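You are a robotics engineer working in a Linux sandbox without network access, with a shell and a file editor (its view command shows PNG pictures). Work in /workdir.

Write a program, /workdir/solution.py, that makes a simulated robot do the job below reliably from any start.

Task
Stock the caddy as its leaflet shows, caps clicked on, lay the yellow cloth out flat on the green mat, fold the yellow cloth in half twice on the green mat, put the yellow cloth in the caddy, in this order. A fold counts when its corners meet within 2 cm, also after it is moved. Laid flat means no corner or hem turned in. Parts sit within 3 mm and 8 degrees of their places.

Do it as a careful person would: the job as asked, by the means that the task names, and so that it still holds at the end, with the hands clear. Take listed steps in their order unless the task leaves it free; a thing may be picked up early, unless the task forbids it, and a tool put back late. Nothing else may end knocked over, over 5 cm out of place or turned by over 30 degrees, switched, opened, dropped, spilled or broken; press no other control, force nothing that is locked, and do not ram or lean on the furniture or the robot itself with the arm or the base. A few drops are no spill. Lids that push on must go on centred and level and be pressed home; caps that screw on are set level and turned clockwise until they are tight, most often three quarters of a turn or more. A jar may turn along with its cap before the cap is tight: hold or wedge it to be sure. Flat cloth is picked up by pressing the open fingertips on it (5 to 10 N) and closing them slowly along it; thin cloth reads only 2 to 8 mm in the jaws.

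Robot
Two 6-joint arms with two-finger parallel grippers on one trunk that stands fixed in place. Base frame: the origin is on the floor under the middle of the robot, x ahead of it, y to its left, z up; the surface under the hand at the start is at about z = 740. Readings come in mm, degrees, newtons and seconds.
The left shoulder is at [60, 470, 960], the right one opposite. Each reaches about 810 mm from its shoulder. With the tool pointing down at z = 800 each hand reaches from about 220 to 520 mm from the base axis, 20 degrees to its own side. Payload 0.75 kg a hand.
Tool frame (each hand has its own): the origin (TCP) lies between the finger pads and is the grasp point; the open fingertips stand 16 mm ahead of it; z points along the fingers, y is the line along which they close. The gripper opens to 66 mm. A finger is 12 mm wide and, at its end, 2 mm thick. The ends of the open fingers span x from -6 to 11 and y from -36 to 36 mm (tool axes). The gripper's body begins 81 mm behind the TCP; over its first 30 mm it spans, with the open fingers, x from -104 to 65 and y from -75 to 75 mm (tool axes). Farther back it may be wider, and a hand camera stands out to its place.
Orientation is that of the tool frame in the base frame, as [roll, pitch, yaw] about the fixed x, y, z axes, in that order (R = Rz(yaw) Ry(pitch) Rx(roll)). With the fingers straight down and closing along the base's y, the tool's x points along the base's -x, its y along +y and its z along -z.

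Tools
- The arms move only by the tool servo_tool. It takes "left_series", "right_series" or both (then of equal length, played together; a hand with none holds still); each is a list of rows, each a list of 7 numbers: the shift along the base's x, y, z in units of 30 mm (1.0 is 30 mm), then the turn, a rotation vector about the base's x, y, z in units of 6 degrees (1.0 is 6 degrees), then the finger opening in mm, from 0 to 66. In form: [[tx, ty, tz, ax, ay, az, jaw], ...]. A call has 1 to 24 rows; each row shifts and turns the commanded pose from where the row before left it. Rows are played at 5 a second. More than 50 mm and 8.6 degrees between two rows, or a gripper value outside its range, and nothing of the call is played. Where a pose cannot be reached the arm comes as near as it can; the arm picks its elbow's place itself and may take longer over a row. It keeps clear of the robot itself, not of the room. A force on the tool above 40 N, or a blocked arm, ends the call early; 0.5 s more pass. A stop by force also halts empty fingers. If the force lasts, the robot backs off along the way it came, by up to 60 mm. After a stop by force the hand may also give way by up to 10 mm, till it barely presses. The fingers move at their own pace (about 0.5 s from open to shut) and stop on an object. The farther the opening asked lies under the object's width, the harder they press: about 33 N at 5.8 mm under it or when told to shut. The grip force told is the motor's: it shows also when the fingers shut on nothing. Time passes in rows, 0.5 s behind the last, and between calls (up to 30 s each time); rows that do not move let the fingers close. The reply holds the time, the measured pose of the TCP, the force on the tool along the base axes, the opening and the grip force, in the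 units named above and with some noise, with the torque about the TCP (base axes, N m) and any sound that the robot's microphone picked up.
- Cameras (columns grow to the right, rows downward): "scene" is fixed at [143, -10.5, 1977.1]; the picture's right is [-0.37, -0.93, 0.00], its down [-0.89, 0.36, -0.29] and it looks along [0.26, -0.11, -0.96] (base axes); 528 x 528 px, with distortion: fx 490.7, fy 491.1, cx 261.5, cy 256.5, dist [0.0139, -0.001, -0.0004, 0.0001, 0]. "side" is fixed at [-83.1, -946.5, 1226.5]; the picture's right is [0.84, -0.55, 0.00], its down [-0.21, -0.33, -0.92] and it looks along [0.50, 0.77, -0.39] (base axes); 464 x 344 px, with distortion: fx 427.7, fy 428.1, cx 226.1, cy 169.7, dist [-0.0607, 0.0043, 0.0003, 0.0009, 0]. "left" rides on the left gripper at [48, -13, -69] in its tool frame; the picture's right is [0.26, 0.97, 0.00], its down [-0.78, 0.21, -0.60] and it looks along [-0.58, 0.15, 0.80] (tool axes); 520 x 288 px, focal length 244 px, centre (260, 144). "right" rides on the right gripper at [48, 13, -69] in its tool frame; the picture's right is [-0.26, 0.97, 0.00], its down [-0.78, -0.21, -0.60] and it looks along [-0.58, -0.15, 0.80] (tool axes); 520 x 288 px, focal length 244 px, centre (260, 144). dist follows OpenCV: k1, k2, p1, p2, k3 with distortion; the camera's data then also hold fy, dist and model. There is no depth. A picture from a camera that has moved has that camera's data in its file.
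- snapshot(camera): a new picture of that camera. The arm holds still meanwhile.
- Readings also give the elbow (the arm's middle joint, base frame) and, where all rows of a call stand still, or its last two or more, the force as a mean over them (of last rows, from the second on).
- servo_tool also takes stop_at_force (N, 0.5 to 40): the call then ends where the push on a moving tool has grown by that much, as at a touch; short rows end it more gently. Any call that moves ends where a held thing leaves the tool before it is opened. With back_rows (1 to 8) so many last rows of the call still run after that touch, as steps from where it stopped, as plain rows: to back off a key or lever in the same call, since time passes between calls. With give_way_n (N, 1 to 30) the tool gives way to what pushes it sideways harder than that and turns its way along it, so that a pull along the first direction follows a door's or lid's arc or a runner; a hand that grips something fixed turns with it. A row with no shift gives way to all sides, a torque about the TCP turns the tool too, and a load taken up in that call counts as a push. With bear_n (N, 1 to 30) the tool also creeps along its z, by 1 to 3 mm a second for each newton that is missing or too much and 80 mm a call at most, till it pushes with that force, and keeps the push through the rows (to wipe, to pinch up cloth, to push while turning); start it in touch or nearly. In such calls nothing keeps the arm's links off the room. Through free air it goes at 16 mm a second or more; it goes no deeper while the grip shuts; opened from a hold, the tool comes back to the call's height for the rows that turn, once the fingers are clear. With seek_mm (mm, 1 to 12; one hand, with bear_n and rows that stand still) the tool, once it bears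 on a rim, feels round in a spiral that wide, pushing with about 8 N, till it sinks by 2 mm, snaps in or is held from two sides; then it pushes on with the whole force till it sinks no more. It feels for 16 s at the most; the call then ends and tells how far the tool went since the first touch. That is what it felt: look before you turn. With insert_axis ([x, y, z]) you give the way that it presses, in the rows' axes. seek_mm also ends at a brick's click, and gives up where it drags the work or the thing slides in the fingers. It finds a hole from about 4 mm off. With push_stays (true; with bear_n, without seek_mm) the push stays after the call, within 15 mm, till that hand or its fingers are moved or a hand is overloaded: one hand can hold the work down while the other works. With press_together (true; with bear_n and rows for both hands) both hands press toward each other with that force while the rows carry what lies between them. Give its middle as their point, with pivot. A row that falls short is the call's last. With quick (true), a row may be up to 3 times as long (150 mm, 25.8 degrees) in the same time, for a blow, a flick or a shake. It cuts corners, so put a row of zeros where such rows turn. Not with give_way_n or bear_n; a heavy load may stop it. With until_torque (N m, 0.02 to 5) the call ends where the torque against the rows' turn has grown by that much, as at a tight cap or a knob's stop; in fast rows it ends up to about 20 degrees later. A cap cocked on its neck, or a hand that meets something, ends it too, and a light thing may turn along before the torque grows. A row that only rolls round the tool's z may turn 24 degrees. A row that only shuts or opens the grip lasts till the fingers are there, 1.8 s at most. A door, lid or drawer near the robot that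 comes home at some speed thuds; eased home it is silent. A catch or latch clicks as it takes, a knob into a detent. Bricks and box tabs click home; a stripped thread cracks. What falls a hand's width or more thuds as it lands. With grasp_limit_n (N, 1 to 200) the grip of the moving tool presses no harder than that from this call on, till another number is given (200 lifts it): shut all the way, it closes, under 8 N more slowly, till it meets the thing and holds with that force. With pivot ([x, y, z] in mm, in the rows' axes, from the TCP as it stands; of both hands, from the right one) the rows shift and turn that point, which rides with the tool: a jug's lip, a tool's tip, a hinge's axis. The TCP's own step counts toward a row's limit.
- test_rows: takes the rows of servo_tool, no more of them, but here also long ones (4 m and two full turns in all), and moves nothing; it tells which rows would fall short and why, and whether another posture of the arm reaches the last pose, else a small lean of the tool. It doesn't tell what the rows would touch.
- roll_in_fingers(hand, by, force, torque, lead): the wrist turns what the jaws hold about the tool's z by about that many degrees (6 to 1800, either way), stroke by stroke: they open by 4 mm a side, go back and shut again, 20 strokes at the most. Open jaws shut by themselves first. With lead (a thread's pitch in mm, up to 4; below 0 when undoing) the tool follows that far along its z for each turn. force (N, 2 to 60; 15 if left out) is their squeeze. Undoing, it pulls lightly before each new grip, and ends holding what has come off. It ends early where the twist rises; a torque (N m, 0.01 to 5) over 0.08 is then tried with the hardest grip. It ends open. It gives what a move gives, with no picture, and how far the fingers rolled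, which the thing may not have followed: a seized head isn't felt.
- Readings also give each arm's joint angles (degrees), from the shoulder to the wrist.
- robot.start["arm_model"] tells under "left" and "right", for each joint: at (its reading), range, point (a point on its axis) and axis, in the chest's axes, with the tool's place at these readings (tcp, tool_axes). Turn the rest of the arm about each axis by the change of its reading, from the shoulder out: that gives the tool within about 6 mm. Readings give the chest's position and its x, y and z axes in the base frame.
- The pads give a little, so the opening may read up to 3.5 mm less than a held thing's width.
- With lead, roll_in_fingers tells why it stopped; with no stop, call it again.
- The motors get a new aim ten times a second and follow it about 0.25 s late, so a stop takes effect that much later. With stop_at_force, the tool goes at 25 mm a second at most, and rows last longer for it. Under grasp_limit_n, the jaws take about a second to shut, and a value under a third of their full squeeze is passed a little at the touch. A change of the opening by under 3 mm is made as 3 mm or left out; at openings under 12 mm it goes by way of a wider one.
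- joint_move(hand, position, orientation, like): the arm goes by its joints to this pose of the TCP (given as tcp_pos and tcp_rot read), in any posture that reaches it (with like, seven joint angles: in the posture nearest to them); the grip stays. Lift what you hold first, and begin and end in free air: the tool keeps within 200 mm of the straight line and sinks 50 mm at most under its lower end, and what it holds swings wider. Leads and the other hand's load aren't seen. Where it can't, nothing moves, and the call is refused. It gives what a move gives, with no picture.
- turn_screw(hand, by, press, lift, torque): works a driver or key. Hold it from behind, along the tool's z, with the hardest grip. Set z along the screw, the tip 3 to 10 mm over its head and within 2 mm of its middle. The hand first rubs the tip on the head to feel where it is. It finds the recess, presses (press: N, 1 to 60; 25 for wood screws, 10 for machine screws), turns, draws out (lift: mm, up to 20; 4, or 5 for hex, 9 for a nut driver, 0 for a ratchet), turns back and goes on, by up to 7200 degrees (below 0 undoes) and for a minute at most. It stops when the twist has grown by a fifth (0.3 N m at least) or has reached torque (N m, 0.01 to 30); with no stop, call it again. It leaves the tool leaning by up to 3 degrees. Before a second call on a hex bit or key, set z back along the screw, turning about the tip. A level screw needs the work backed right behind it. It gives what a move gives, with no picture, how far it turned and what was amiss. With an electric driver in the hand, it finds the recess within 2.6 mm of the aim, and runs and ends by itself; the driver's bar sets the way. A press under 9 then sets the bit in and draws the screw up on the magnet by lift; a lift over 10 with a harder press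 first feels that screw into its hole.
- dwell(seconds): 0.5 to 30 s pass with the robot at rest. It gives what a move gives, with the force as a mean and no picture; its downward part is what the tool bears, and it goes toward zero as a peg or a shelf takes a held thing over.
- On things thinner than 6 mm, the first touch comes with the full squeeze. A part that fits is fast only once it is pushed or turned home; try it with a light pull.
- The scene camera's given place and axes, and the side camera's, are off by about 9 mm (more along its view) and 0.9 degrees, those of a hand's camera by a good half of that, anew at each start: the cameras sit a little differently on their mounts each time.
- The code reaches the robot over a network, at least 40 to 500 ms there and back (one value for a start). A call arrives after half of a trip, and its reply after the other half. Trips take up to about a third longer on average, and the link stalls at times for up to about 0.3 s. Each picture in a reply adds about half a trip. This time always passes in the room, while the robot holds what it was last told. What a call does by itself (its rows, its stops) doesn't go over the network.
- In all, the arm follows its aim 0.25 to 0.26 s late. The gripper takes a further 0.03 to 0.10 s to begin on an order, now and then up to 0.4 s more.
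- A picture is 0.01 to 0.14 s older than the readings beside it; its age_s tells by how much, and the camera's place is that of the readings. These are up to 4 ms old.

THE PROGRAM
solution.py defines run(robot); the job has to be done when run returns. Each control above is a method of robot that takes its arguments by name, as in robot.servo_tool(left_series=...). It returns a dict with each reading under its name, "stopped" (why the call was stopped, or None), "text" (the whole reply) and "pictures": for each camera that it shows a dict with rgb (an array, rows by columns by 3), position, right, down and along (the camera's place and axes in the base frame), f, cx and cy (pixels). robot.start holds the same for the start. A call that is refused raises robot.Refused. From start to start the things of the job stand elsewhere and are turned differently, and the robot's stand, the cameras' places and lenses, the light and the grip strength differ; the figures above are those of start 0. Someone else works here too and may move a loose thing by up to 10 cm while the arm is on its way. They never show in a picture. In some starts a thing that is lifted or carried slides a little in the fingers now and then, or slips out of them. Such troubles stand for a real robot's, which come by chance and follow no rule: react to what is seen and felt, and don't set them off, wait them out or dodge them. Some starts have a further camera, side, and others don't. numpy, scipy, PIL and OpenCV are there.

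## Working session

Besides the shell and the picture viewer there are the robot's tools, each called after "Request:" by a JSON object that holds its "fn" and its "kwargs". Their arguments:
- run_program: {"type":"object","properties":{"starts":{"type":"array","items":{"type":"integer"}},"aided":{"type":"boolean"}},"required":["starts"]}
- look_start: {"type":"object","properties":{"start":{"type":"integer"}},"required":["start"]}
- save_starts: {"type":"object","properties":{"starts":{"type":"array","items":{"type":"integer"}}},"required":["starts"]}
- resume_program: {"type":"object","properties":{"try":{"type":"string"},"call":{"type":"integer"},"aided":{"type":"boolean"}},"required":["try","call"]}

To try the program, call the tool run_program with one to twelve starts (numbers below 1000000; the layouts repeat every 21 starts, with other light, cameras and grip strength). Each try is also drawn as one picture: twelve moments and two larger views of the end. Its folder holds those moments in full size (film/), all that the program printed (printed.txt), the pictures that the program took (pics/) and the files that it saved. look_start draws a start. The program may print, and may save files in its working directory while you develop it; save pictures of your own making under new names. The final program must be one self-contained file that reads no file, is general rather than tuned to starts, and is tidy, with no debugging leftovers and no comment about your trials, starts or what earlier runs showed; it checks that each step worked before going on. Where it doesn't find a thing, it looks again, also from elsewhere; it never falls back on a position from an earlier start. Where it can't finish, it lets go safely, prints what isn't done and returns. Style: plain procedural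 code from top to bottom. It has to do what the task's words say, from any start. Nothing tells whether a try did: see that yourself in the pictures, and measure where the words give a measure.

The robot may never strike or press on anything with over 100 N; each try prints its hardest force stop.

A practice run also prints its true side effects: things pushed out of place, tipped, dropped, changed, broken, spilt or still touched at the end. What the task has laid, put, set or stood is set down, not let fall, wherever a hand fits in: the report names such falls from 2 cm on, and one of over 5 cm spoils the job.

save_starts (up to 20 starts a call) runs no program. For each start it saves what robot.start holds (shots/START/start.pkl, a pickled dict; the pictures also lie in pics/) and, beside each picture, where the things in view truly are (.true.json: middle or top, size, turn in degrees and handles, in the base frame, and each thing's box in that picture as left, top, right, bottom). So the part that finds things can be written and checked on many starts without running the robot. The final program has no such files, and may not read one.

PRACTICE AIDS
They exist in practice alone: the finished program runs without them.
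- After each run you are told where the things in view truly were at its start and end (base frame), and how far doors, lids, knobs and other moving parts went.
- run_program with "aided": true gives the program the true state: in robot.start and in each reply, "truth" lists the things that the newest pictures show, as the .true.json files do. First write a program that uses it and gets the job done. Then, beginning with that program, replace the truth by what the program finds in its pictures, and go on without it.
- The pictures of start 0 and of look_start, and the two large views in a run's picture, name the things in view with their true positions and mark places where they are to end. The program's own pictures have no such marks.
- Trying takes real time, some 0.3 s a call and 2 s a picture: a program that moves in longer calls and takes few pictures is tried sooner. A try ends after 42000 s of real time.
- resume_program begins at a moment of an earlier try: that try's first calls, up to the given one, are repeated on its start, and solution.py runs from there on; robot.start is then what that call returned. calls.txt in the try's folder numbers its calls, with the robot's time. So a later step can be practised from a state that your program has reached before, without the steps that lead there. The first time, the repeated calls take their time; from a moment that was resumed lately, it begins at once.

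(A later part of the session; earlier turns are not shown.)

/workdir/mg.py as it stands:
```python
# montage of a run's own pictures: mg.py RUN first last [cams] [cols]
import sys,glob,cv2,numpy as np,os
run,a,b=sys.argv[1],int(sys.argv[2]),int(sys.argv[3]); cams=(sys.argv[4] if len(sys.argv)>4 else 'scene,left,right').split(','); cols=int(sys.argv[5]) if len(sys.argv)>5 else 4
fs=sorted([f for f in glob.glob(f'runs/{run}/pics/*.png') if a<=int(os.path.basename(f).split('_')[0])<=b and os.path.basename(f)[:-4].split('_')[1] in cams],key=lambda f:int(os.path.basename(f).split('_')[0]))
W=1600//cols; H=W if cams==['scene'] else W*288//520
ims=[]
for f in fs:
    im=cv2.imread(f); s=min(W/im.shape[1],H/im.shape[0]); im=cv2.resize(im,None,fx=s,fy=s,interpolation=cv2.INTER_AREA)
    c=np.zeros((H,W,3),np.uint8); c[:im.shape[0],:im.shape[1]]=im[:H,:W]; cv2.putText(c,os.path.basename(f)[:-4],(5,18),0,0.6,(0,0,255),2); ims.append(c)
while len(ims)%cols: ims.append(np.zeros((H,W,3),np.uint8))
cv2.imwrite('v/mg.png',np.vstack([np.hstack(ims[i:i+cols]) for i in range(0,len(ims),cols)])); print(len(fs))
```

```bash
cd /workdir && cat src/fold.py src/main.py
```

```text
# ---------------------------------------------------------------- spreading the cloth

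PATIENCE = 6000.0  # seconds after which nothing is begun anew


def elapsed():
    return S["reading"]["time"] - S["robot"].start["time"]


def leeway():
    """How many mm more of a flaw are put up with as the time runs out."""
    return np.interp(elapsed() / PATIENCE, (0.3, 0.88, 1), (0, 2.5, 16))


def top_grips(hand, depth, tip, margin):
    """Pinches near a tip with both fingers well on the cloth, which take its top layer: cost, azimuth and pose of each."""
    places, grips = tip + grid(*[np.arange(-99, 100, 3)] * 2, 0), []
    for azimuth in radial(hand, tip) + np.arange(-120, 121, 15):
        ends = [side * PINCH_OPENING / 2 * towards(azimuth + 90) for side in (-1, 1)]
        costs = np.linalg.norm(places - tip, axis=1) + sum(4 * np.maximum(0, margin - depth(places + end)) for end in ends)
        for lean in range(0, 41, 10):
            pose = tip_pose(places[costs.argmin()], azimuth, lean)
            grips.append((effort(hand, pose) + lean / 4 + (costs.min() - 45) / 3, azimuth, pose))
    return [grip for grip in grips if grip[0] < 100]


def tip_costs(outline):
    """The outline's tips: index, cost, and how nearly each lies at a place that was held last (0 to 1)."""
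    return [(i, cost + 25 * (outline[i, 0] < S["front"] + 6),
             max((ramp(np.linalg.norm((outline[i] - place)[:2]), 105, 75) for place in S["held"]), default=0))
            for i, cost in tips_of(outline)]


def likely_hems(outline, area):
    """Pairs of tips, the likeliest ends of a hem first: cost and both indices.

    On a cloth that is nearly open, a short side is a hem with a fold across it, and holding that would keep the fold."""
    tips, pairs, per_mm_short = tip_costs(outline), [], 0.15 + 0.65 * ramp(area, 0.62, 0.72)
    for a, cost_a, stale_a in tips:
        for b, cost_b, stale_b in tips:
            line = outline[b] - outline[a]
            length = np.linalg.norm(line)
            if 165 < length < SIDE + 18:
                off = np.cross(np.roll(outline, -a, 0)[:(b - a) % len(outline)] - outline[a], line)[:, 2] / length
                unlike_hem = min(0.7 * off.max() - 0.15 * off.min(), 60) + per_mm_short * abs(SIDE - length)
                (least, corner), (most, _) = sorted([(cost_a, a), (cost_b, b)])
                halving = unit(outline[corner - 20] + outline[(corner + 20) % len(outline)] - 2 * outline[corner])
                diagonal = ramp(abs(halving @ line) / length, 0.88, 0.96) * ramp(least, 35, 20)
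                pairs.append((unlike_hem + 1.4 * least + 0.6 * most + 40 * diagonal
                              + 60 * stale_a * stale_b + 14 * (stale_a + stale_b), a, b))
    return sorted(pairs)


def best_pair(chart, margin):
    """Poses for both hands at the likeliest ends of a hem that they can reach, or None."""
    outline, depth, known, lowest, best = outline_of(chart), depth_map(chart), {}, 260, None
    for cost, *ends in likely_hems(outline, area_of(chart))[:10]:
        for left, right in (ends, ends[::-1]):
            along = unit(outline[right] - outline[left])
            if cost < lowest and along[1] < 0.35:
                options = []
                for (hand, side), i in zip(LEFTWARD.items(), (left, right)):
                    if (hand, i) not in known:
                        known[hand, i] = top_grips(hand, depth, outline[i], margin)
                    options.append([(grip_cost + abs(wrap(azimuth - heading(side * along))) / 6, pose)
                                    for grip_cost, azimuth, pose in known[hand, i]])
                choices = [(cost + 0.4 * (a[0] + b[0]), {"left": a[1], "right": b[1]}) for a in options[0] for b in options[1]]
                lowest, best = next((choice for choice in sorted(choices, key=lambda choice: choice[0])
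                                     if choice[0] < lowest and keep_apart(choice[1])), (lowest, best))
    dbg("  hem", round(lowest), best is not None)
    return best


def best_tip(chart):
    """The pose for the one hand that best takes a tip of the cloth."""
    outline, depth = outline_of(chart), depth_map(chart)
    options = [(cost + 30 * stale + 0.7 * grip_cost + 60 * (hand == "right"), {hand: pose})
               for i, cost, stale in tip_costs(outline) for hand in HANDS
               for grip_cost, _, pose in top_grips(hand, depth, outline[i], 18)]
    if not options:
        raise Stuck("the cloth lies out of reach")
    return min(options, key=lambda option: option[0])[1]


def take_tips(poses):
    """Pinches the cloth at these poses, once more with a hand that has missed it. True if all hold it."""
    if not touch_down(poses, 6):
        return False
    close_on_cloth(poses)
    for hand, pose in poses.items():
        if not holds(hand):
            let_go([hand], PINCH_OPENING + 8, 5)
            pinch({hand: pose}, 8)
    return all(holds(hand) for hand in poses)


def trail_out(hand):
    """Lifts the cloth by the tip that one hand holds and trails it out on the mat beside the caddy. True if it did."""
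    tip, R = tip_of(hand), tool_pose(hand)[1]
    start = on_mat(112, max(165, -80 - S["caddy"][1]))
    if hand == "left":
        path = [place for place, _ in trail(start + 352 * towards(81), towards(81), 320)]
    else:
        path = [start + [60, 85, 220], start + [30, 135, 35]]
    poses = [carried(hand, place, tool_frame(radial(hand, place), 0)) for place in path]
    if not (go(hand, carried(hand, tip + 70 * UP, R), carried(hand, at(tip, TABLE + 220), R), *poses, step=32) and holds(hand)):
        return False
    S["held"] = [tip_of(hand)]
    let_go([hand])
    return True


def laying_way(direction, half):
    """The stations that lay the cloth out along a direction, within reach and clear of the stocked caddy, or None.

    They end with a short step back, lest the strip of cloth beyond the pinches be dragged under."""
    for aside in int(max(281, 146 + half)) + np.arange(0, 40, 8):
        end = on_mat(305 if direction[0] > 0 else 80, aside)
        path = [place for place, _ in trail(end, direction, 250)[:4]] + [
            end - back * direction + height * UP for back, height in ((45, 56), (0, 45), (10, 18), (14, 5))]
        way = [line_poses(place, 0, half) for place in path]
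        p, R = way[-1]["right"]
        if R[2, 2] < -0.68 and clearance(GRIPPER @ R.T + p) > 11:
            return way
    return None


def undo_pinches(direction):
    """Opens the fingers while they press on the cloth and move on, which draws the pinched pleats flat again."""
    follow({hand: [shifted(tool_pose(hand), (TABLE + 2 - tip_of(hand)[2]) * UP)] for hand in HANDS})
    press(HANDS, 3)
    follow({hand: [shifted(tool_pose(hand), 36 * direction)] for hand in HANDS},
           step=10, jaws=dict.fromkeys(HANDS, PINCH_OPENING), rest=1, push=-3 * UP)
    lift_off(HANDS)


def lay_out(middle, turn_over):
    """Lifts the cloth with both hands and lays it out, the held edge last. True if it was laid.

    Unless the cloth is turned over by this, the way that edge went is noted for smoothing it."""
    line, yaw, half = held_line()
    far, shift, stations = (line - middle) @ towards(yaw) > 0, on_mat(175, 285) - line, []
    for share in np.linspace(0, 1, 6):
        frames = {hand: blend(tool_pose(hand), (line, LEVEL_HOLD[hand]), share)[1] for hand in HANDS}
        stations.append(line_poses(line + share * shift + (60 + 270 * share**0.5) * UP, yaw * (1 - share), half, frames))
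    if not carry(stations):
        return False
    stretch()
    half = held_line()[2]
    away = bool(far != turn_over and half < SIDE / 2 and laying_way(towards(0), half))
    direction, same_side_up = towards(0 if away else 180), away == far
    way = laying_way(direction, half)
    dbg("  lay", direction[0].round(), "same" if same_side_up else "over", "asked over" if turn_over else "")
    if not (way and carry(way if same_side_up else way[:-1], 26) and all(holds(hand) for hand in HANDS)):
        return False
    S["held"] = [tip_of(hand) for hand in HANDS]
    if same_side_up:
        undo_pinches(direction)
        S["laid"] = direction
    else:
        let_go(HANDS)
    return True


def smooth(corners, direction):
    """Draws the cloth against a direction by the two corners on that side, which pulls out the hem opposite."""
    pair = sorted(sorted(corners, key=lambda corner: corner @ direction)[:2], key=lambda corner: -corner[1])
    across, strokes = unit(pair[0] - pair[1]), {}
    length = 55 if direction[0] < 0 else np.clip(corners[:, 0].min() - S["front"], 20, 55)
    for (hand, side), corner in zip(LEFTWARD.items(), pair):
        start = corner + 24 * direction - 22 * side * across
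        strokes[hand] = start, start - length * direction + 10 * side * across
    slide(strokes)


def corner_tips(outline, corners):
    """The outline's points that stick out farthest towards the corners, and how far each falls short of the others."""
    tips = outline[np.argmax(outline @ (corners - corners.mean(0)).T, 0)]
    spans = np.linalg.norm(tips[:, None] - tips, axis=2).sum(1)
    return tips, np.maximum((np.median(spans) - spans) / 1.7, np.linalg.norm(corners - tips, axis=1))


def blunt_end(outline, corner, middle):
    """The outline's point nearest to where a corner should be, and the direction from there into the cloth."""
    edge = outline[np.linalg.norm(outline - corner, axis=1).argmin()]
    return edge, unit(edge - corner + 10 * unit(middle - corner))


def rub_corner(outline, corner, middle):
    """Rubs a blunt corner inwards, which rolls out what is tucked under it, and then outwards."""
    edge, inward = blunt_end(outline, corner, middle)
    stroke = [edge + by * inward for by in (11, 2 * np.linalg.norm(edge - corner) + 28, 2)]
    dbg("  rub", corner.round(), np.linalg.norm(edge - corner).round(), edge.round())
    slide({min(HANDS, key=lambda hand: stance(hand, stroke, radial(hand, edge))): stroke}, 4)


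def iron_corner(outline, corner, middle):
    """Brushes a curled corner outwards and presses it flat, with a fingertip on either side of its crease."""
    edge, inward = blunt_end(outline, corner, middle)
    gap = np.linalg.norm(edge - corner)
    crease = corner + max(gap, 12) * inward
    run_up, height = (2 * gap + 6, 5) if gap > 9 else (20, 10)
    (cost, lean), azimuth, hand = min(
        (np.add(stance(hand, [crease, crease + run_up * inward], heading(inward) + side + by), [abs(by) / 3, 0]).tolist(),
         heading(inward) + side + by, hand) for hand in HANDS for side in (-90, 90) for by in (0, -20, 20, -42, 42))
    pose = tip_pose(crease, azimuth, lean)
    dbg("  iron", hand, round(cost), lean, round(azimuth), corner.round(), round(gap, 1))
    if cost < 110 and hover({hand: shifted(pose, run_up * inward)}, 9):
        if (go(hand, *[shifted(pose, run_up * inward + z * UP) for z in (30, height)], step=26)
                and go(hand, shifted(pose, 3.5 * UP), shifted(pose, UP), step=8)):
            press([hand], 8)
        lift_off([hand])
        swing({hand: PARKED[hand]}, OPEN)


def lift_and_lay(views, middle, chart, one_handed, turn_over):
    """Takes the cloth by a hem, or else by one tip, and lays it down more open, keeping off the places held last."""
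    poses = not one_handed and best_pair(chart, 12 if area_of(chart) > 0.56 else 16) or best_tip(chart)
    dbg("  grips", [(h, (p + R @ FINGERTIP).round()[:2], round(heading(np.cross(R[:, 1], UP)))) for h, (p, R) in poses.items()])
    swing({hand: PARKED[hand] for hand in HANDS if hand not in poses})
    S["laid"] = None
    if not hover(poses, PINCH_OPENING):
        S["held"] += [pose[0] for pose in poses.values()]
    elif has_moved(views, middle, poses):
        S["held"] = []
    elif not take_tips(poses):
        S["held"] += [pose[0] for hand, pose in poses.items() if not holds(hand)]
        let_go(poses)
    elif not (lay_out(middle, turn_over) if len(poses) == 2 else trail_out(*poses)):
        dbg("fold: dropped", [reading(h, "gripper_width") for h in HANDS])
        set_down(poses)
        S["held"] = []


def out_of_square(corners):
    return abs(np.linalg.norm(corners[0] - corners[2]) - np.linalg.norm(corners[1] - corners[3]))


def over_caddy(place):
    return off_caddy(place) < 10


def trails_on_mat(chart):
    """True if enough of the cloth lies clear of the caddy for it to be pinched there."""
    return depth_map(chart)(middle_of(chart) + grid(*[np.arange(-180, 181, 6)] * 2, 0)).max() > 20


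def follow_caddy(view):
    """Takes note if the scene camera's view shows that the caddy has been moved."""
    caddy, score = search_caddy(view, S["caddy"], 120)
    dbg("  caddy", caddy - S["caddy"], round(score, 2))
    if score > 0.7 and np.linalg.norm((caddy - S["caddy"])[:2]) > 14:
        S["caddy"] = caddy


def take_out_of_caddy(middle, attempt):
    """Pinches the cloth where it lies in the caddy, at another place with each attempt, and puts it back on the mat."""
    place = to_caddy(middle) + 60 * towards(90 + 137 * attempt)
    place = from_caddy(TRAY_MIDDLE + np.clip(place - TRAY_MIDDLE, -45, 45) * [1, 1, 0]) + 8 * UP
    poses = {"right": tip_pose(place, S["caddy"][2], 10)}
    swing({"left": PARKED["left"]})
    if hover(poses, OPEN) and pinch(poses, 10):
        go("right", shifted(tool_pose("right"), 230 * UP))
        trail_out("right")
    set_down(poses)
    S["held"] = []


def spread_cloth():
    """Lays the cloth out flat. Returns its corners, with the views that show them.

    The cloth keeps its creases. A corner that is creased under comes open only once the cloth lies the other way up."""
    S["laid"], done, misses, near_misses = None, [], 0, 0
    for attempt in range(300):
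        views, middle = find_cloth()
        chart = cloth_chart(views, middle, FLAT)
        area, outline = area_of(chart), outline_of(chart)
        corners, flaw = rectangle_of(outline)
        tips, gaps = corner_tips(outline, corners)
        strokes, ironed, gap = done.count("smooth"), done.count("iron"), gaps.max()
        shortfall, allowance = SIDE - sides_of(corners).min(), max(leeway(), np.interp(near_misses, (0, 10, 40), (0, 1, 2)))
        slack = allowance + 2 * bool(ironed)
        report("see %d" % attempt); dbg("  area", round(area, 2), "flaw", round(flaw, 1), sides_of(corners).round(), sides_of(tips).min().round(), gaps.round())
        placed = np.abs(middle - on_mat(185, 300)).max() < 75 and to_caddy(corners)[:, 1].min() > CADDY_HIGH[1] + 8
        square = placed and shortfall < 9 + slack and out_of_square(corners) < 20 + allowance
        sharp = max(flaw, gap) < 7.5 + allowance
        flat = square and sharp and sides_of(tips).min() > SIDE - 11 - slack
        if flat and ironed:
            print(f"The cloth lies flat, with its corners within {gap:.0f} mm of a square's.")
            return corners, views
        if elapsed() > 1.05 * PATIENCE:
            break
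        near_misses += area > 0.94
        spread_out = area > 0.9 and shortfall < 12 and (strokes or S["laid"] is None or flat)
< truncated lines 296-313 >
...== 6 or over_caddy(middle)
            lift_and_lay(views, middle, chart, one_handed, "rub" in done and gap > 11)
            done = []
    raise Stuck("the cloth could not be laid out flat")


# ---------------------------------------------------------------- folding the cloth and putting it away

END_OPENING, SCOOP_OPENING = 56.0, 36.0


def side_of(corners, azimuth):
    """The middle of the side that faces an azimuth, and the direction from there into the cloth."""
    middles = (corners + np.roll(corners, -1, 0)) / 2
    i = np.argmax(middles @ towards(azimuth))
    return middles[i], unit(middles[i - 2] - middles[i])


def into_caddy(view):
    """The view with the caddy's walls left out, and with its pale floor standing in for the mat."""
    feet = from_caddy(np.array([[-1, -1, 0], [1, -1, 0], [1, 1, 0], [-1, 1, 0]]) * (CADDY_HIGH - 2))
    walls = [np.vstack([ends, ends + CADDY_HIGH[2] * UP]) for ends in np.stack([feet, np.roll(feet, 1, 0)], 1)]
    return dict(blanked(view, walls, 2), maps={"mat": colour_map(view, "pale")})


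def overshoot(corners):
    """How far the second fold, if it has just been made, has carried the upper corners past the lower ones."""
    if "lower corner" not in S:
        return 0
    corner, along = S.pop("lower corner")
    return (corners[np.linalg.norm(corners - corner, axis=1).argmin()] - corner) @ along


def top_layer_lag(corners, slope):
    """Looks down a slope at the pad's loose corners. Returns how far the top one shows within the layers under it.

    The top layer is the plain surface that ends at the pad's outline or at the shadow under its own hem."""
    i, steps = np.argmax(corners @ towards(45)), np.arange(-110, 20.0)
    corner, axes = corners[i] + 12 * UP, [unit(corners[i] - corners[i - k]) for k in (1, 3)]
    view = peer_at(corner - 18 * sum(axes), [0, -1, -slope])
    pixels = project(view, corner + steps[:, None, None] * axes[0] + steps[:, None] * axes[1])
    cloth = sample(colour_map(view, "cloth"), pixels) > 0.4
    shade = np.log(ndimage.gaussian_filter(sample(view["rgb"][..., :2].mean(2), pixels), 0.8) + 5)
    plain = ndimage.binary_opening(cloth & (ndimage.grey_closing(shade, 9) - shade < 0.06), np.ones((9, 9)))
    if not plain.any():
        return np.inf
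    top, all_layers = np.argwhere(largest_patch(plain)), np.argwhere(cloth)
    tip = top[top.sum(1).argmax()]
    dbg("  lag", all_layers[(all_layers > tip - 25).all(1)].max(0) - tip)
    return np.linalg.norm(all_layers[(all_layers > tip - 25).all(1)].max(0) - tip)


def corners_meet(corners, allowance):
    """Checks the pad's loose corners from high up, and then from lower down, where a corner that stands up shows."""
    for slope, limit in ((2, 20.5 + allowance), (1, 28 + 3 * allowance)):
        lag = top_layer_lag(corners, slope)
        report("LAG%d" % slope)
        print(f"The top corner shows {lag:.0f} mm within the pad's outline; {limit:.0f} mm will do from there.")
        if lag > limit:
            return False
    return True


def see_folded(folds):
    """Looks at the cloth. Returns its corners and the views if it lies folded so many times with its edges flush."""
    views, middle = find_cloth()
    height = 2 + 4 * folds
    if over_caddy(middle):
        views, height = [into_caddy(view) for view in views], height + TRAY_MIDDLE[2]
    corners, flaw = rectangle_of(outline_of(cloth_chart(views, middle, (height,))))
    sides = np.sort(sides_of(corners)) - SIDE / np.array([2, 2, folds, folds])
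    if folds == 1:
        excess = flaw - 7.8, -8 - sides.min(), sides[1] - 9, sides[3] - 14
    else:
        excess = flaw - 14, -13 - sides.min(), sides.max() - 16, overshoot(corners) - 12.5
    report("FOLD%d" % folds); dbg("  area", 0, "flaw", round(flaw, 1), sides_of(corners).round(), corners[:, :2].round().tolist(), np.round(excess))
    flush = max(excess) < leeway()
    print(f"Fold {folds} {'lies flush' if flush else 'is askew'}; its edges are straight within {flaw:.0f} mm.")
    return (corners, views) if flush else None


def ready(poses, opening, corners, views):
    """Brings these hands over their poses. True if they have got there and the cloth still lies where it was seen."""
    swing({hand: PARKED[hand] for hand in HANDS if hand not in poses})
    return hover(poses, opening) and not has_moved(views, corners.mean(0), poses)


def fold_first(corners, views):
    """Pinches the middles of both side hems, so that the halves hang together, and lays them down. True if laid."""
    poses = {}
    for hand, side in LEFTWARD.items():
        edge, inward = side_of(corners, 90 * side)
        place = edge + 14 * inward + 0.7 * towards(0)
        poses[hand] = tip_pose(place, heading(inward), stance(hand, [place], heading(inward), GRIPPER)[1])
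    if not ready(poses, PINCH_OPENING, corners, views):
        return False
    if not pinch(poses):
        let_go(HANDS)
        return False
    line, yaw, half = held_line()
    end = at([S["front"] + 48, max(0.4 * S["front"] + 16, S["caddy"][1] + 290)], TABLE)
    way = [line_poses(place, 0, half + 1, {hand: turn([0, -tilt, 0]) @ LEVEL_HOLD[hand] for hand in HANDS})
           for place, tilt in trail(end, towards(180), 125, 20, 70)]
    level = {hand: turn(yaw * UP) @ LEVEL_HOLD[hand] for hand in HANDS}
    laid = (carry([line_poses(line + height * UP, yaw, half + 1, level) for height in (80, 165)] + way[:1], 24)
            and carry(way[1:], 20) and all(holds(hand) for hand in HANDS))
    shots()
    if laid:
        S["held"] = [tip_of(hand) for hand in HANDS]
        let_go(HANDS)
    else:
        set_down(HANDS)
    return laid


def end_grip(end, along):
    """For the left hand's pinch across the middle of the strip's end: its cost, its lean and its pose.

    The inner finger stands on the cloth, and a slight tilt brings the outer one down on the mat."""
    across = np.cross(along, UP)
    place = end + 18 * along + 6 * across
    cost, lean = min((lean + effort("left", tip_pose(place, heading(across), lean)), lean) for lean in range(0, 36, 5))
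    p, R = tip_pose(place + 2 * UP, heading(across), lean)
    return cost, lean, pose_with(FINGERTIP, p + R @ FINGERTIP, turn(4.5 * across) @ R)


def take_end(pose, along):
    """Pins both layers with the inner finger and sweeps their hems up against it with the outer one. True if they are held."""
    if touch_down({"left": pose}, 2):
        shift_with_fingers("left", 20 * along - UP, np.arange(SHUT, END_OPENING - 3, 4)[::-1], grasp_limit_n=200)
        still(["left"], [SHUT] * 2)
        dbg("pinch", [("left", tip_of("left"), reading("left", "gripper_width"))])
    if not holds("left"):
        let_go(["left"])
    return holds("left")


def pat(corner, inward):
    """Presses the hems beside a corner of the pad together with the left hand's open fingertips."""
    poses = {"left": tip_pose(corner + 14 * inward + 47 * np.cross(UP, -inward) + 4 * UP, heading(inward), 0)}
    if hover(poses, OPEN):
        touch_down(poses, 6)
    lift_off(poses)


def fold_second(corners, views):
    """Takes the strip's right end by both hems and turns it over onto the left end. True if turned."""
    (end, along), far = side_of(corners, -90), side_of(corners, 90)[0]
    across = np.cross(along, UP)
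    cost, lean, pose = end_grip(end, along)
    if cost > 150 or not ready({"left": pose}, END_OPENING, corners, views) or not take_end(pose, along):
        return False
    start = at(tip_of("left"), TABLE)
    goal = far - 27.5 * along + ((start - end) @ across + 4) * across
    report("pinched"); dbg("  lean", lean, "tip", (start - end).round(1), "end", end.round(), "far", far.round())
    # Too much lean would bring the tilted hand in line with the forearm, where the wrist cannot follow.
    arc = [carried("left", start + share * (goal - start) + height * UP,
                   turn(-tilt * across) @ turn(max(0, lean - 8) * min(1, 3 * share) * along) @ pose[1])
           for share, height, tilt in ((0.08, 40, 10), (0.28, 72, 25), (0.5, 80, 40), (0.72, 66, 50), (0.9, 38, 50),
                                       (1, 20, 50))]
    bared = np.array([end + a * along + b * across for a in range(10, 46, 5) for b in range(-55, 56, 10)])
    both = go("left", *arc[:3], step=18) and holds("left") and shows_cloth(bared) < 0.15
    report("mid"); dbg("  left behind", shows_cloth(bared))
    if not (both and go("left", *arc[3:], step=18) and go("left", arc[-1]) and holds("left")):
        dbg("fold: back")
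        go("left", *arc[2::-1], shifted(pose, 14 * UP), step=18)
        let_go(["left"])
        return False
    shots(); report("over"); dbg("  tip", tip_of("left"), tip_of("left") - goal)
    shift_with_fingers("left", -20 * tool_pose("left")[1][:, 1], (11, 21, 31, 41))
    go("left", shifted(tool_pose("left"), 55 * along), step=12)
    lift_off(["left"])
    shots(); report("open")
    S["lower corner"], S["held"] = (max(corners, key=lambda corner: corner @ (across + along)), along), []
    pat(S["lower corner"][0], -along)
    return True


def tilted(azimuth, tilt):
    """Fingers one above the other, tilted from straight down towards an azimuth, with the motor to the right of it."""
    return turn(tilt * towards(azimuth - 90)) @ tool_frame(azimuth - 90, 0)


def scoop(corners, views):
    """Slips the right hand's lower finger just under the folded edge and takes all four layers. True if it holds them."""
    edge, inward = side_of(corners, -90)
    lower = FINGERTIP + [0, -SCOOP_OPENING / 2, 0]
    S["askew"] = min(range(0, -33, -8), key=lambda by: -by / 3 + effort(
        "right", pose_with(lower, edge + 12 * inward, tilted(heading(inward) + by, 50))))
    R = tilted(heading(inward) + S["askew"], 50)
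    poses = {"right": pose_with(lower, edge - 10 * inward, R)}
    p = poses["right"][0]
    dbg("  scoop", S["askew"], strain("right", shifted(poses["right"], 20 * inward)), wrist_span("right", poses["right"]), clearance(GRIPPER @ R.T + p))
    if clearance(GRIPPER @ R.T + p) < 4 or not ready(poses, SCOOP_OPENING, corners, views):
        return False
    for bite in (6.5, 11) if touch_down(poses, 3) else ():
        for _ in range(2):
            p, R = tool_pose("right")
            go("right", (p + (edge + bite * inward - p - R @ lower) * [1, 1, 0], R), step=8, push=-0.5 * UP)
        dbg("  scooped", tool_pose("right")[0] + tool_pose("right")[1] @ lower - edge)
        if close_on_cloth(poses) and reading("right", "gripper_width") > 3.1:
            return True
        still(poses, np.linspace(12, SCOOP_OPENING, 4))
    let_go(poses)
    return False


def draw_into_caddy(views):
    """Trails the held pad over the caddy's wall and lays it on the floor inside. True if it was held to the end."""
    follow_caddy(views[0])
    tip, azimuth = tip_of("right"), S["caddy"][2] + 90
    stations = [(tip - 25 * towards(azimuth) + 20 * UP, 50)] + [
        (from_caddy(np.array([TRAY_MIDDLE[0], y, height])), tilt)
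        for y, height, tilt in ((min(to_caddy(tip)[1] - 110, 150), 72, 48), (10, 72, 42), (-25, 58, 36), (-52, 38, 30),
                                (-64, 24, 30))]
    way = [carried("right", place, turn(-10 * towards(azimuth) * (i > 1)) @ tilted(azimuth + S["askew"], tilt))
           for i, (place, tilt) in enumerate(stations)]
    done = go("right", *way[:2], step=20) and go("right", *way[2:], step=16) and holds("right")
    shots(); report("laid"); dbg("  tip", to_caddy(tip_of("right")))
    if done:
        let_go(["right"], 24)
    else:
        set_down(["right"])
    return done


def lies_in_caddy(corners):
    return (np.abs(to_caddy(corners) - TRAY_MIDDLE)[:, :2] < TRAY_HALF + 5).all()


def put_in_caddy(corners, views):
    return lies_in_caddy(corners) or scoop(corners, views) and draw_into_caddy(views)


def again_until(step, seen, look_again):
    """Tries a step on the cloth as it was seen, and while it fails, on the cloth as it is seen anew. True if it worked."""
    for _ in range(3):
        if not seen or step(*seen):
            return bool(seen)
        seen = look_again()
    return False


def see_pad():
    """As `see_folded` for the twice folded cloth, whose corners must also meet."""
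    seen = see_folded(2)
    return seen if seen and corners_meet(seen[0], min(leeway(), 2) if lies_in_caddy(seen[0]) else leeway()) else None


def lies_neatly_in_caddy():
    seen = see_pad()
    return bool(seen) and lies_in_caddy(seen[0])


def stow_cloth():
    """Lays the cloth flat, folds it twice and puts it in the caddy; begins anew if a fold turns out askew."""
    while not (again_until(fold_first, spread_cloth(), spread_cloth)
               and again_until(fold_second, see_folded(1), lambda: see_folded(1))
               and again_until(put_in_caddy, see_pad(), see_pad)
               and lies_neatly_in_caddy()):
        if elapsed() > 0.93 * PATIENCE:
            raise Stuck("the cloth could not be folded with its corners meeting and put in the caddy")
        print("The cloth is laid out anew.")

# ---------------------------------------------------------------- the job

def prepare():
    """Finds the caddy, calibrates both arms and the scene camera on it, and finds the parts."""
    S["aside"] = plan_aside(look("scene")["t"])
    for unsure, needed in ((135, 3), (210, 3), (330, 2)):
        first_sight(overview(), (520.0, -150.0, 0.0), 330)
        views = []
        for hand in ("right", "left"):
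            seen, fitting = calibrate(hand, unsure * (hand == "right"))
            if fitting < needed:
                break
            views += seen + survey(hand)
            swing({hand: PARKED[hand]})
        else:
            S["leaflet"] = S["caddy"][0] + 158
            learn_scene()
            return note_parts(views)
    raise Stuck("the caddy was not found")


def draw_back():
    """Sets down whatever a hand still holds, and takes both hands clear."""
    for hand in HANDS:
        if reading(hand, "grasp_force") > 3 and reading(hand, "gripper_width") > SHUT + 0.6:
            p, R = tool_pose(hand)
            go(hand, (at(p, TABLE + 25), R), step=10, stop_at_force=10)
            still([hand], [min(reading(hand, "gripper_width") + 20, OPEN)])
        rise(hand, 930)
    swing(PARKED, OPEN)


def run(robot):
    begin(robot)
    try:
        prepare()
        for name in PROFILES:
            stock(name)
        rise("right", 930)
        stow_cloth()
        astray = parts_out_of_place()
        print(f"Not done: {', '.join(astray)} no longer in place." if astray
              else "The caddy is stocked, and the cloth lies folded in it.")
    except (Stuck, ValueError) as problem:
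        left_over = [name for name in PROFILES if name not in S["seated"]] + ["cloth"]
        print(f"Not finished: {problem}. Not done: {', '.join(left_over)}.")
    try:
        draw_back()
    except Stuck as problem:
        print(f"The hands could not be drawn back: {problem}.")
```

```bash
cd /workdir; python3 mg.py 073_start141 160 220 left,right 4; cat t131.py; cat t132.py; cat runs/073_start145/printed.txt
```

```text
13
# groups of find_cloth views in an unaided run: geometry of the folds
from pr import *
def groups(run):
    L=listing(run); out=[]
    for i,(n,c) in enumerate(L[:-2]):
        if c=='scene' and n>0 and [x[1] for x in L[i+1:i+3]]==['left','right'] and L[i+2][0]-n<=8:
            g=L[i:i+3]; out.append(g)
    return out
if __name__=='__main__':
  for k in sys.argv[1:]:
    run='069_start'+k; rb=stocked(run); res=[]
    for g in groups(run):
        if g[0][0]<200: continue
        views=[view_at(n,c) for n,c in g]
        ch=cloth_chart(views,on_mat(250,270),(10,),520); a=area_of(ch)
        if a<0.05: continue
        mid=middle_of(ch); folds=0 if a>0.62 else 1 if a>0.35 else 2; h=2+4*folds
        if over_caddy(mid): views,h=[into_caddy(v) for v in views],h+TRAY_MIDDLE[2]
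        ch=cloth_chart(views,mid,(h,)); o=outline_of(ch)
        try: c,f=rectangle_of(o)
        except Exception: continue
        res.append(dict(g=g,area=area_of(ch),corners=c,flaw=f,mid=mid,h=h))
        if f<40: print(k,g[0][0],'area %.2f flaw %.0f'%(area_of(ch),f),sides_of(c).round(),c[:,:2].round().astype(int).tolist(),flush=True)
    pickle.dump(res,open(f'v/groups_{run}.pkl','wb'))
from t131 import *
def rect(view,mid,h,half,scale):
    s=np.arange(-half,half,1/scale)
    P=np.dstack([*np.meshgrid(mid[1]-s,mid[0]-s)[::-1],np.full((len(s),len(s)),TABLE+h)])
    return cv2.remap(view['rgb'],project(view,P).astype(np.float32),None,cv2.INTER_CUBIC)
half=int(sys.argv[1]); T=[]
for a in sys.argv[2:]:
    k,n=a.split(':'); run='069_start'+k; stocked(run)
    r=next(r for r in pickle.load(open(f'v/groups_{run}.pkl','rb')) if r['g'][0][0]==int(n))
    views=[view_at(n,c) for n,c in r['g']]
    for v in views[1:]:
        im=rect(v,r['mid'],r['h'],half,200/half).copy(); cv2.putText(im,a+v['name'][0],(4,16),0,0.6,(255,0,255),2); T.append(im[:400,:400])
T+=[T[0]*0]*(-len(T)%4); cv2.imwrite('v/c.png',np.vstack([np.hstack(T[i:i+4]) for i in range(0,len(T),4)])[...,::-1])
The bottle is in its place.
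The tube is in its place.
The brush is in its place.
The puffer is in its place.
The lid is in its place.
The cap is in its place.
The cloth lies flat, with its corners within 7 mm of a square's.
Fold 1 lies flush; its edges are straight within 6 mm.
Fold 2 is askew; its edges are straight within 7 mm.
The cloth is laid out anew.
The cloth lies flat, with its corners within 7 mm of a square's.
Fold 1 is askew; its edges are straight within 10 mm.
The cloth is laid out anew.
The cloth lies flat, with its corners within 4 mm of a square's.
Fold 1 lies flush; its edges are straight within 3 mm.
Fold 2 lies flush; its edges are straight within 9 mm.
The top corner shows 20 mm within the pad's outline; 20 mm will do from there.
The top corner shows 23 mm within the pad's outline; 28 mm will do from there.
Fold 2 is askew; its edges are straight within 8 mm.
The cloth is laid out anew.
The cloth lies flat, with its corners within 6 mm of a square's.
Fold 1 lies flush; its edges are straight within 6 mm.
Fold 2 is askew; its edges are straight within 11 mm.
The cloth is laid out anew.
The cloth lies flat, with its corners within 7 mm of a square's.
Fold 1 lies flush; its edges are straight within 6 mm.
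Fold 2 is askew; its edges are straight within 11 mm.
The cloth is laid out anew.
The cloth lies flat, with its corners within 8 mm of a square's.
Fold 1 is askew; its edges are straight within 15 mm.
The cloth is laid out anew.
The cloth lies flat, with its corners within 6 mm of a square's.
Fold 1 lies flush; its edges are straight within 6 mm.
Fold 2 lies flush; its edges are straight within 11 mm.
The top corner shows 42 mm within the pad's outline; 22 mm will do from there.
The cloth is laid out anew.
The cloth lies flat, with its corners within 4 mm of a square's.
Fold 1 lies flush; its edges are straight within 4 mm.
Fold 2 lies flush; its edges are straight within 14 mm.
The top corner shows 5 mm within the pad's outline; 22 mm will do from there.
The top corner shows 49 mm within the pad's outline; 34 mm will do from there.
The cloth is laid out anew.
The cloth lies flat, with its corners within 9 mm of a square's.
Fold 1 lies flush; its edges are straight within 7 mm.
Fold 2 lies flush; its edges are straight within 10 mm.
The top corner shows 29 mm within the pad's outline; 23 mm will do from there.
The cloth is laid out anew.
The cloth lies flat, with its corners within 8 mm of a square's.
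Fold 1 lies flush; its edges are straight within 5 mm.
Fold 2 is askew; its edges are straight within 17 mm.
The cloth is laid out anew.
The cloth lies flat, with its corners within 7 mm of a square's.
Fold 1 lies flush; its edges are straight within 5 mm.
Fold 2 lies flush; its edges are straight within 11 mm.
The top corner shows 17 mm within the pad's outline; 36 mm will do from there.
The top corner shows 18 mm within the pad's outline; 74 mm will do from there.
Fold 2 lies flush; its edges are straight within 10 mm.
The top corner shows 26 mm within the pad's outline; 22 mm will do from there.
Not finished: the cloth could not be folded with its corners meeting and put in the caddy. Not done: cloth.
```

View /workdir/v/mg.png

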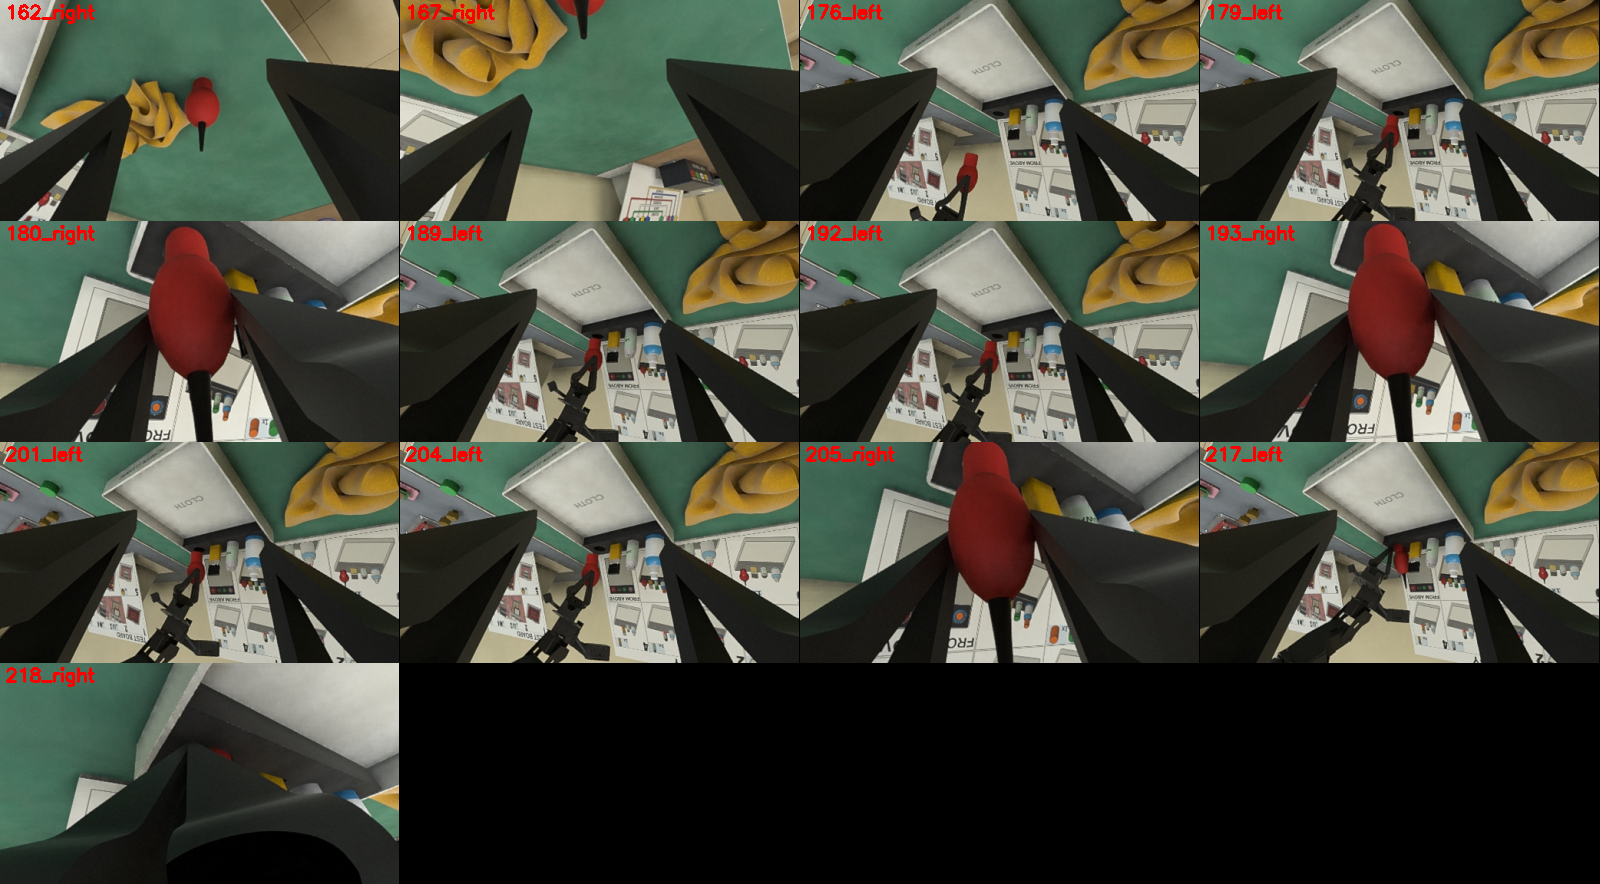

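```bash
cd /workdir && sed -i "s/run='069_start'+k/run=os.environ.get('RUN','073')+'_start'+k/" t131.py t132.py && (export OMP_NUM_THREADS=1; nohup python3 t131.py 145 149 143 144 150 140 139 142 148 146 147 > v/t131_073.txt 2>&1 &) ; ls -t exp | head -5; cat $(ls -t exp/*.py | head -1); cat b.sh; cat t109.py | head -50; cat offl.py
```

```text
g1.py
g4.py
g3.py
f15.py
f14.py
NAMES=dict(bottle='blue spray bottle',tube='swab tube',brush='yellow dusting brush',puffer='red air puffer',cap='orange spray cap',lid='green swab lid')
KNOWN={}
def remember():
    for t in LOG.truth or []: KNOWN[t['name']]=t
def true_off(name):
    t,c=true(NAMES[name]),true('white cleaning')
    if t and c: return (np.array(t['centre'])-c['centre'])[:2]-HOLES[CLOSES.get(name,name)],t['centre'][2]-height_of(name)/2-740-SEAT_HEIGHT[name],t.get('tilt')
def W(p):
    return from_caddy(np.array(p,float)-at(KNOWN['c0'],TABLE),KNOWN.get('caddy0'))
def report(tag):
    remember(); c=KNOWN.get('yellow cloth')
    if c and 'c0' in KNOWN: dbg(tag,W(c['own_corners']).round().astype(int).tolist(),c['lies_open'],c['top_z'],[reading(h,'gripper_width') for h in HANDS])
    else: dbg(tag,[[0,0,740]],0,740)
def shots():
    look('scene')
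def setup(robot):
    begin(robot); remember(); prepare(); remember()
    if 'white cleaning caddy' in KNOWN: KNOWN['c0']=KNOWN['white cleaning caddy']['centre'][:2]; KNOWN['caddy0']=S['caddy'].copy()
#!/bin/sh
# b.sh exp/x.py : library + experiment -> solution.py
cd /workdir; L=""; for m in kin cam motion calib survey parts stock cloth fold main; do [ -f src/$m.py ] && L="$L src/$m.py"; done
python3 build.py $L "$@"
python3 lint.py
from pr import *
from t107 import overlay
from t108 import sightings
def replay(run,only=None,ims=None,hook=None):
    todo=sightings(run); rb=prepared(run); S['seated']=[]; S['feet']={}
    for name,pairs in todo:
        if only is None or name in only:
            rb.w=grip_width(name)-2; held=None
            for l,r in pairs:
                rb.n=l-1; rb.rep['left_gripper_width']=66.0; rb.rep['right_gripper_width']=rb.w
                rb.set('right',pose_of(picture(run,r,'right'),'right')); S['reading']=dict(rb.rep); S['jaw']['right']=0
                R=tool_pose('right')[1]
                if held is None:
                    lean=tilt(-R); R0=tool_frame(heading(np.cross(R[:,1],UP)),min((0,8,14,20,26,32,38,44),key=lambda a:abs(a-lean)))
                    held=(PAD+R0.T@(-GRIP_HEIGHT[name]*UP))*[1,0,1],R0.T@turn([0,0,S['caddy'][2]]); first=held
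                extra=hook(name,held,l,r) if hook else ''
                rb.n=l-1; held,steer,fit=sight(name,held); mouth,axes=mouth_of(name)
                print(run[-3:],name,l,'fit %.2f'%fit,'slid',(held[0]-first[0])@first[1]@turn([0,0,S['caddy'][2]-heading(np.cross(R[:,1],UP))]).T,'off',(held_pose(steer)[0]-mouth)@axes,'tilt %.1f'%tilt(held_pose(steer)[1]),'lean %.0f'%tilt(-R),extra,flush=True)
                if ims is not None: ims.append(overlay(name,steer,l,r))
        S['seated'].append(name)
if __name__=='__main__':
    ims=[]
    for k in sys.argv[2:]: replay('066_start'+k,sys.argv[1].split(','),ims)
    while len(ims)%4: ims.append(0*ims[0])
    cv2.imwrite('v/a.png',np.vstack([np.hstack(ims[i:i+4]) for i in range(0,len(ims),4)]))
# offline helpers: load the source modules without a robot
from dev import *
import os
def dbg(*a):
    if not QUIET: print(*a)
QUIET=True
for m in ('kin','cam','motion','calib','survey','parts','stock','cloth','fold','main'):
    if os.path.exists(f'/workdir/src/{m}.py'): exec(open(f'/workdir/src/{m}.py').read())
class FakeRobot:
    Refused=RuntimeError
    def __init__(s,start): s.start=start
    def snapshot(s,camera): return {'pictures':{camera:s.pic}}
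def view_of(p):
    S['reading']=p['read'];S['robot'].pic=p
    v=look(p['cam']);v['n']=p['n'];v['truth']=p.get('truth');return v
def fresh(run):
    L=load(run);begin(FakeRobot(L[0][3]));return L
def dots(im,px,c=(255,0,255),r=1):
    for u in np.reshape(px,(-1,2)):
        if abs(u).max()<2000: cv2.circle(im,(int(u[0]*16),int(u[1]*16)),int(r*16),c,-1,cv2.LINE_AA,4)
    return im
def views_of(run,cams=None,a=0,b=1e9):
    L=fresh(run);st=[]
    with open(run+'/state.pkl','rb') as f:
        while True:
            try: st.append(pickle.load(f))
            except EOFError: break
    rb=S['robot'];S.update(st[-1][1][0]);S['robot']=rb;S.setdefault('aside',{})
    return [view_of(p) for p in pics(run,cams) if a<=p['n']<=b and p['read'] is not None],st[-1][1][1]

def on_plane(view, pixels, z):
    d = rays(view, pixels)
    return view["t"] + d * (z - view["t"][2]) / np.minimum(d[..., 2:], -1e-3)

def rays(view, pixels):
    seen = (np.asarray(pixels, float) - view["centre"]) / view["f"]
    xy = seen
    for _ in range(4):
        r2 = (xy**2).sum(-1, keepdims=True)
        xy = seen / (1 + view["k"][0] * r2 + view["k"][1] * r2**2)
    d = np.concatenate([xy, np.ones_like(xy[..., :1])], -1) @ view["R"].T
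    return d / np.linalg.norm(d, axis=-1, keepdims=True)
```

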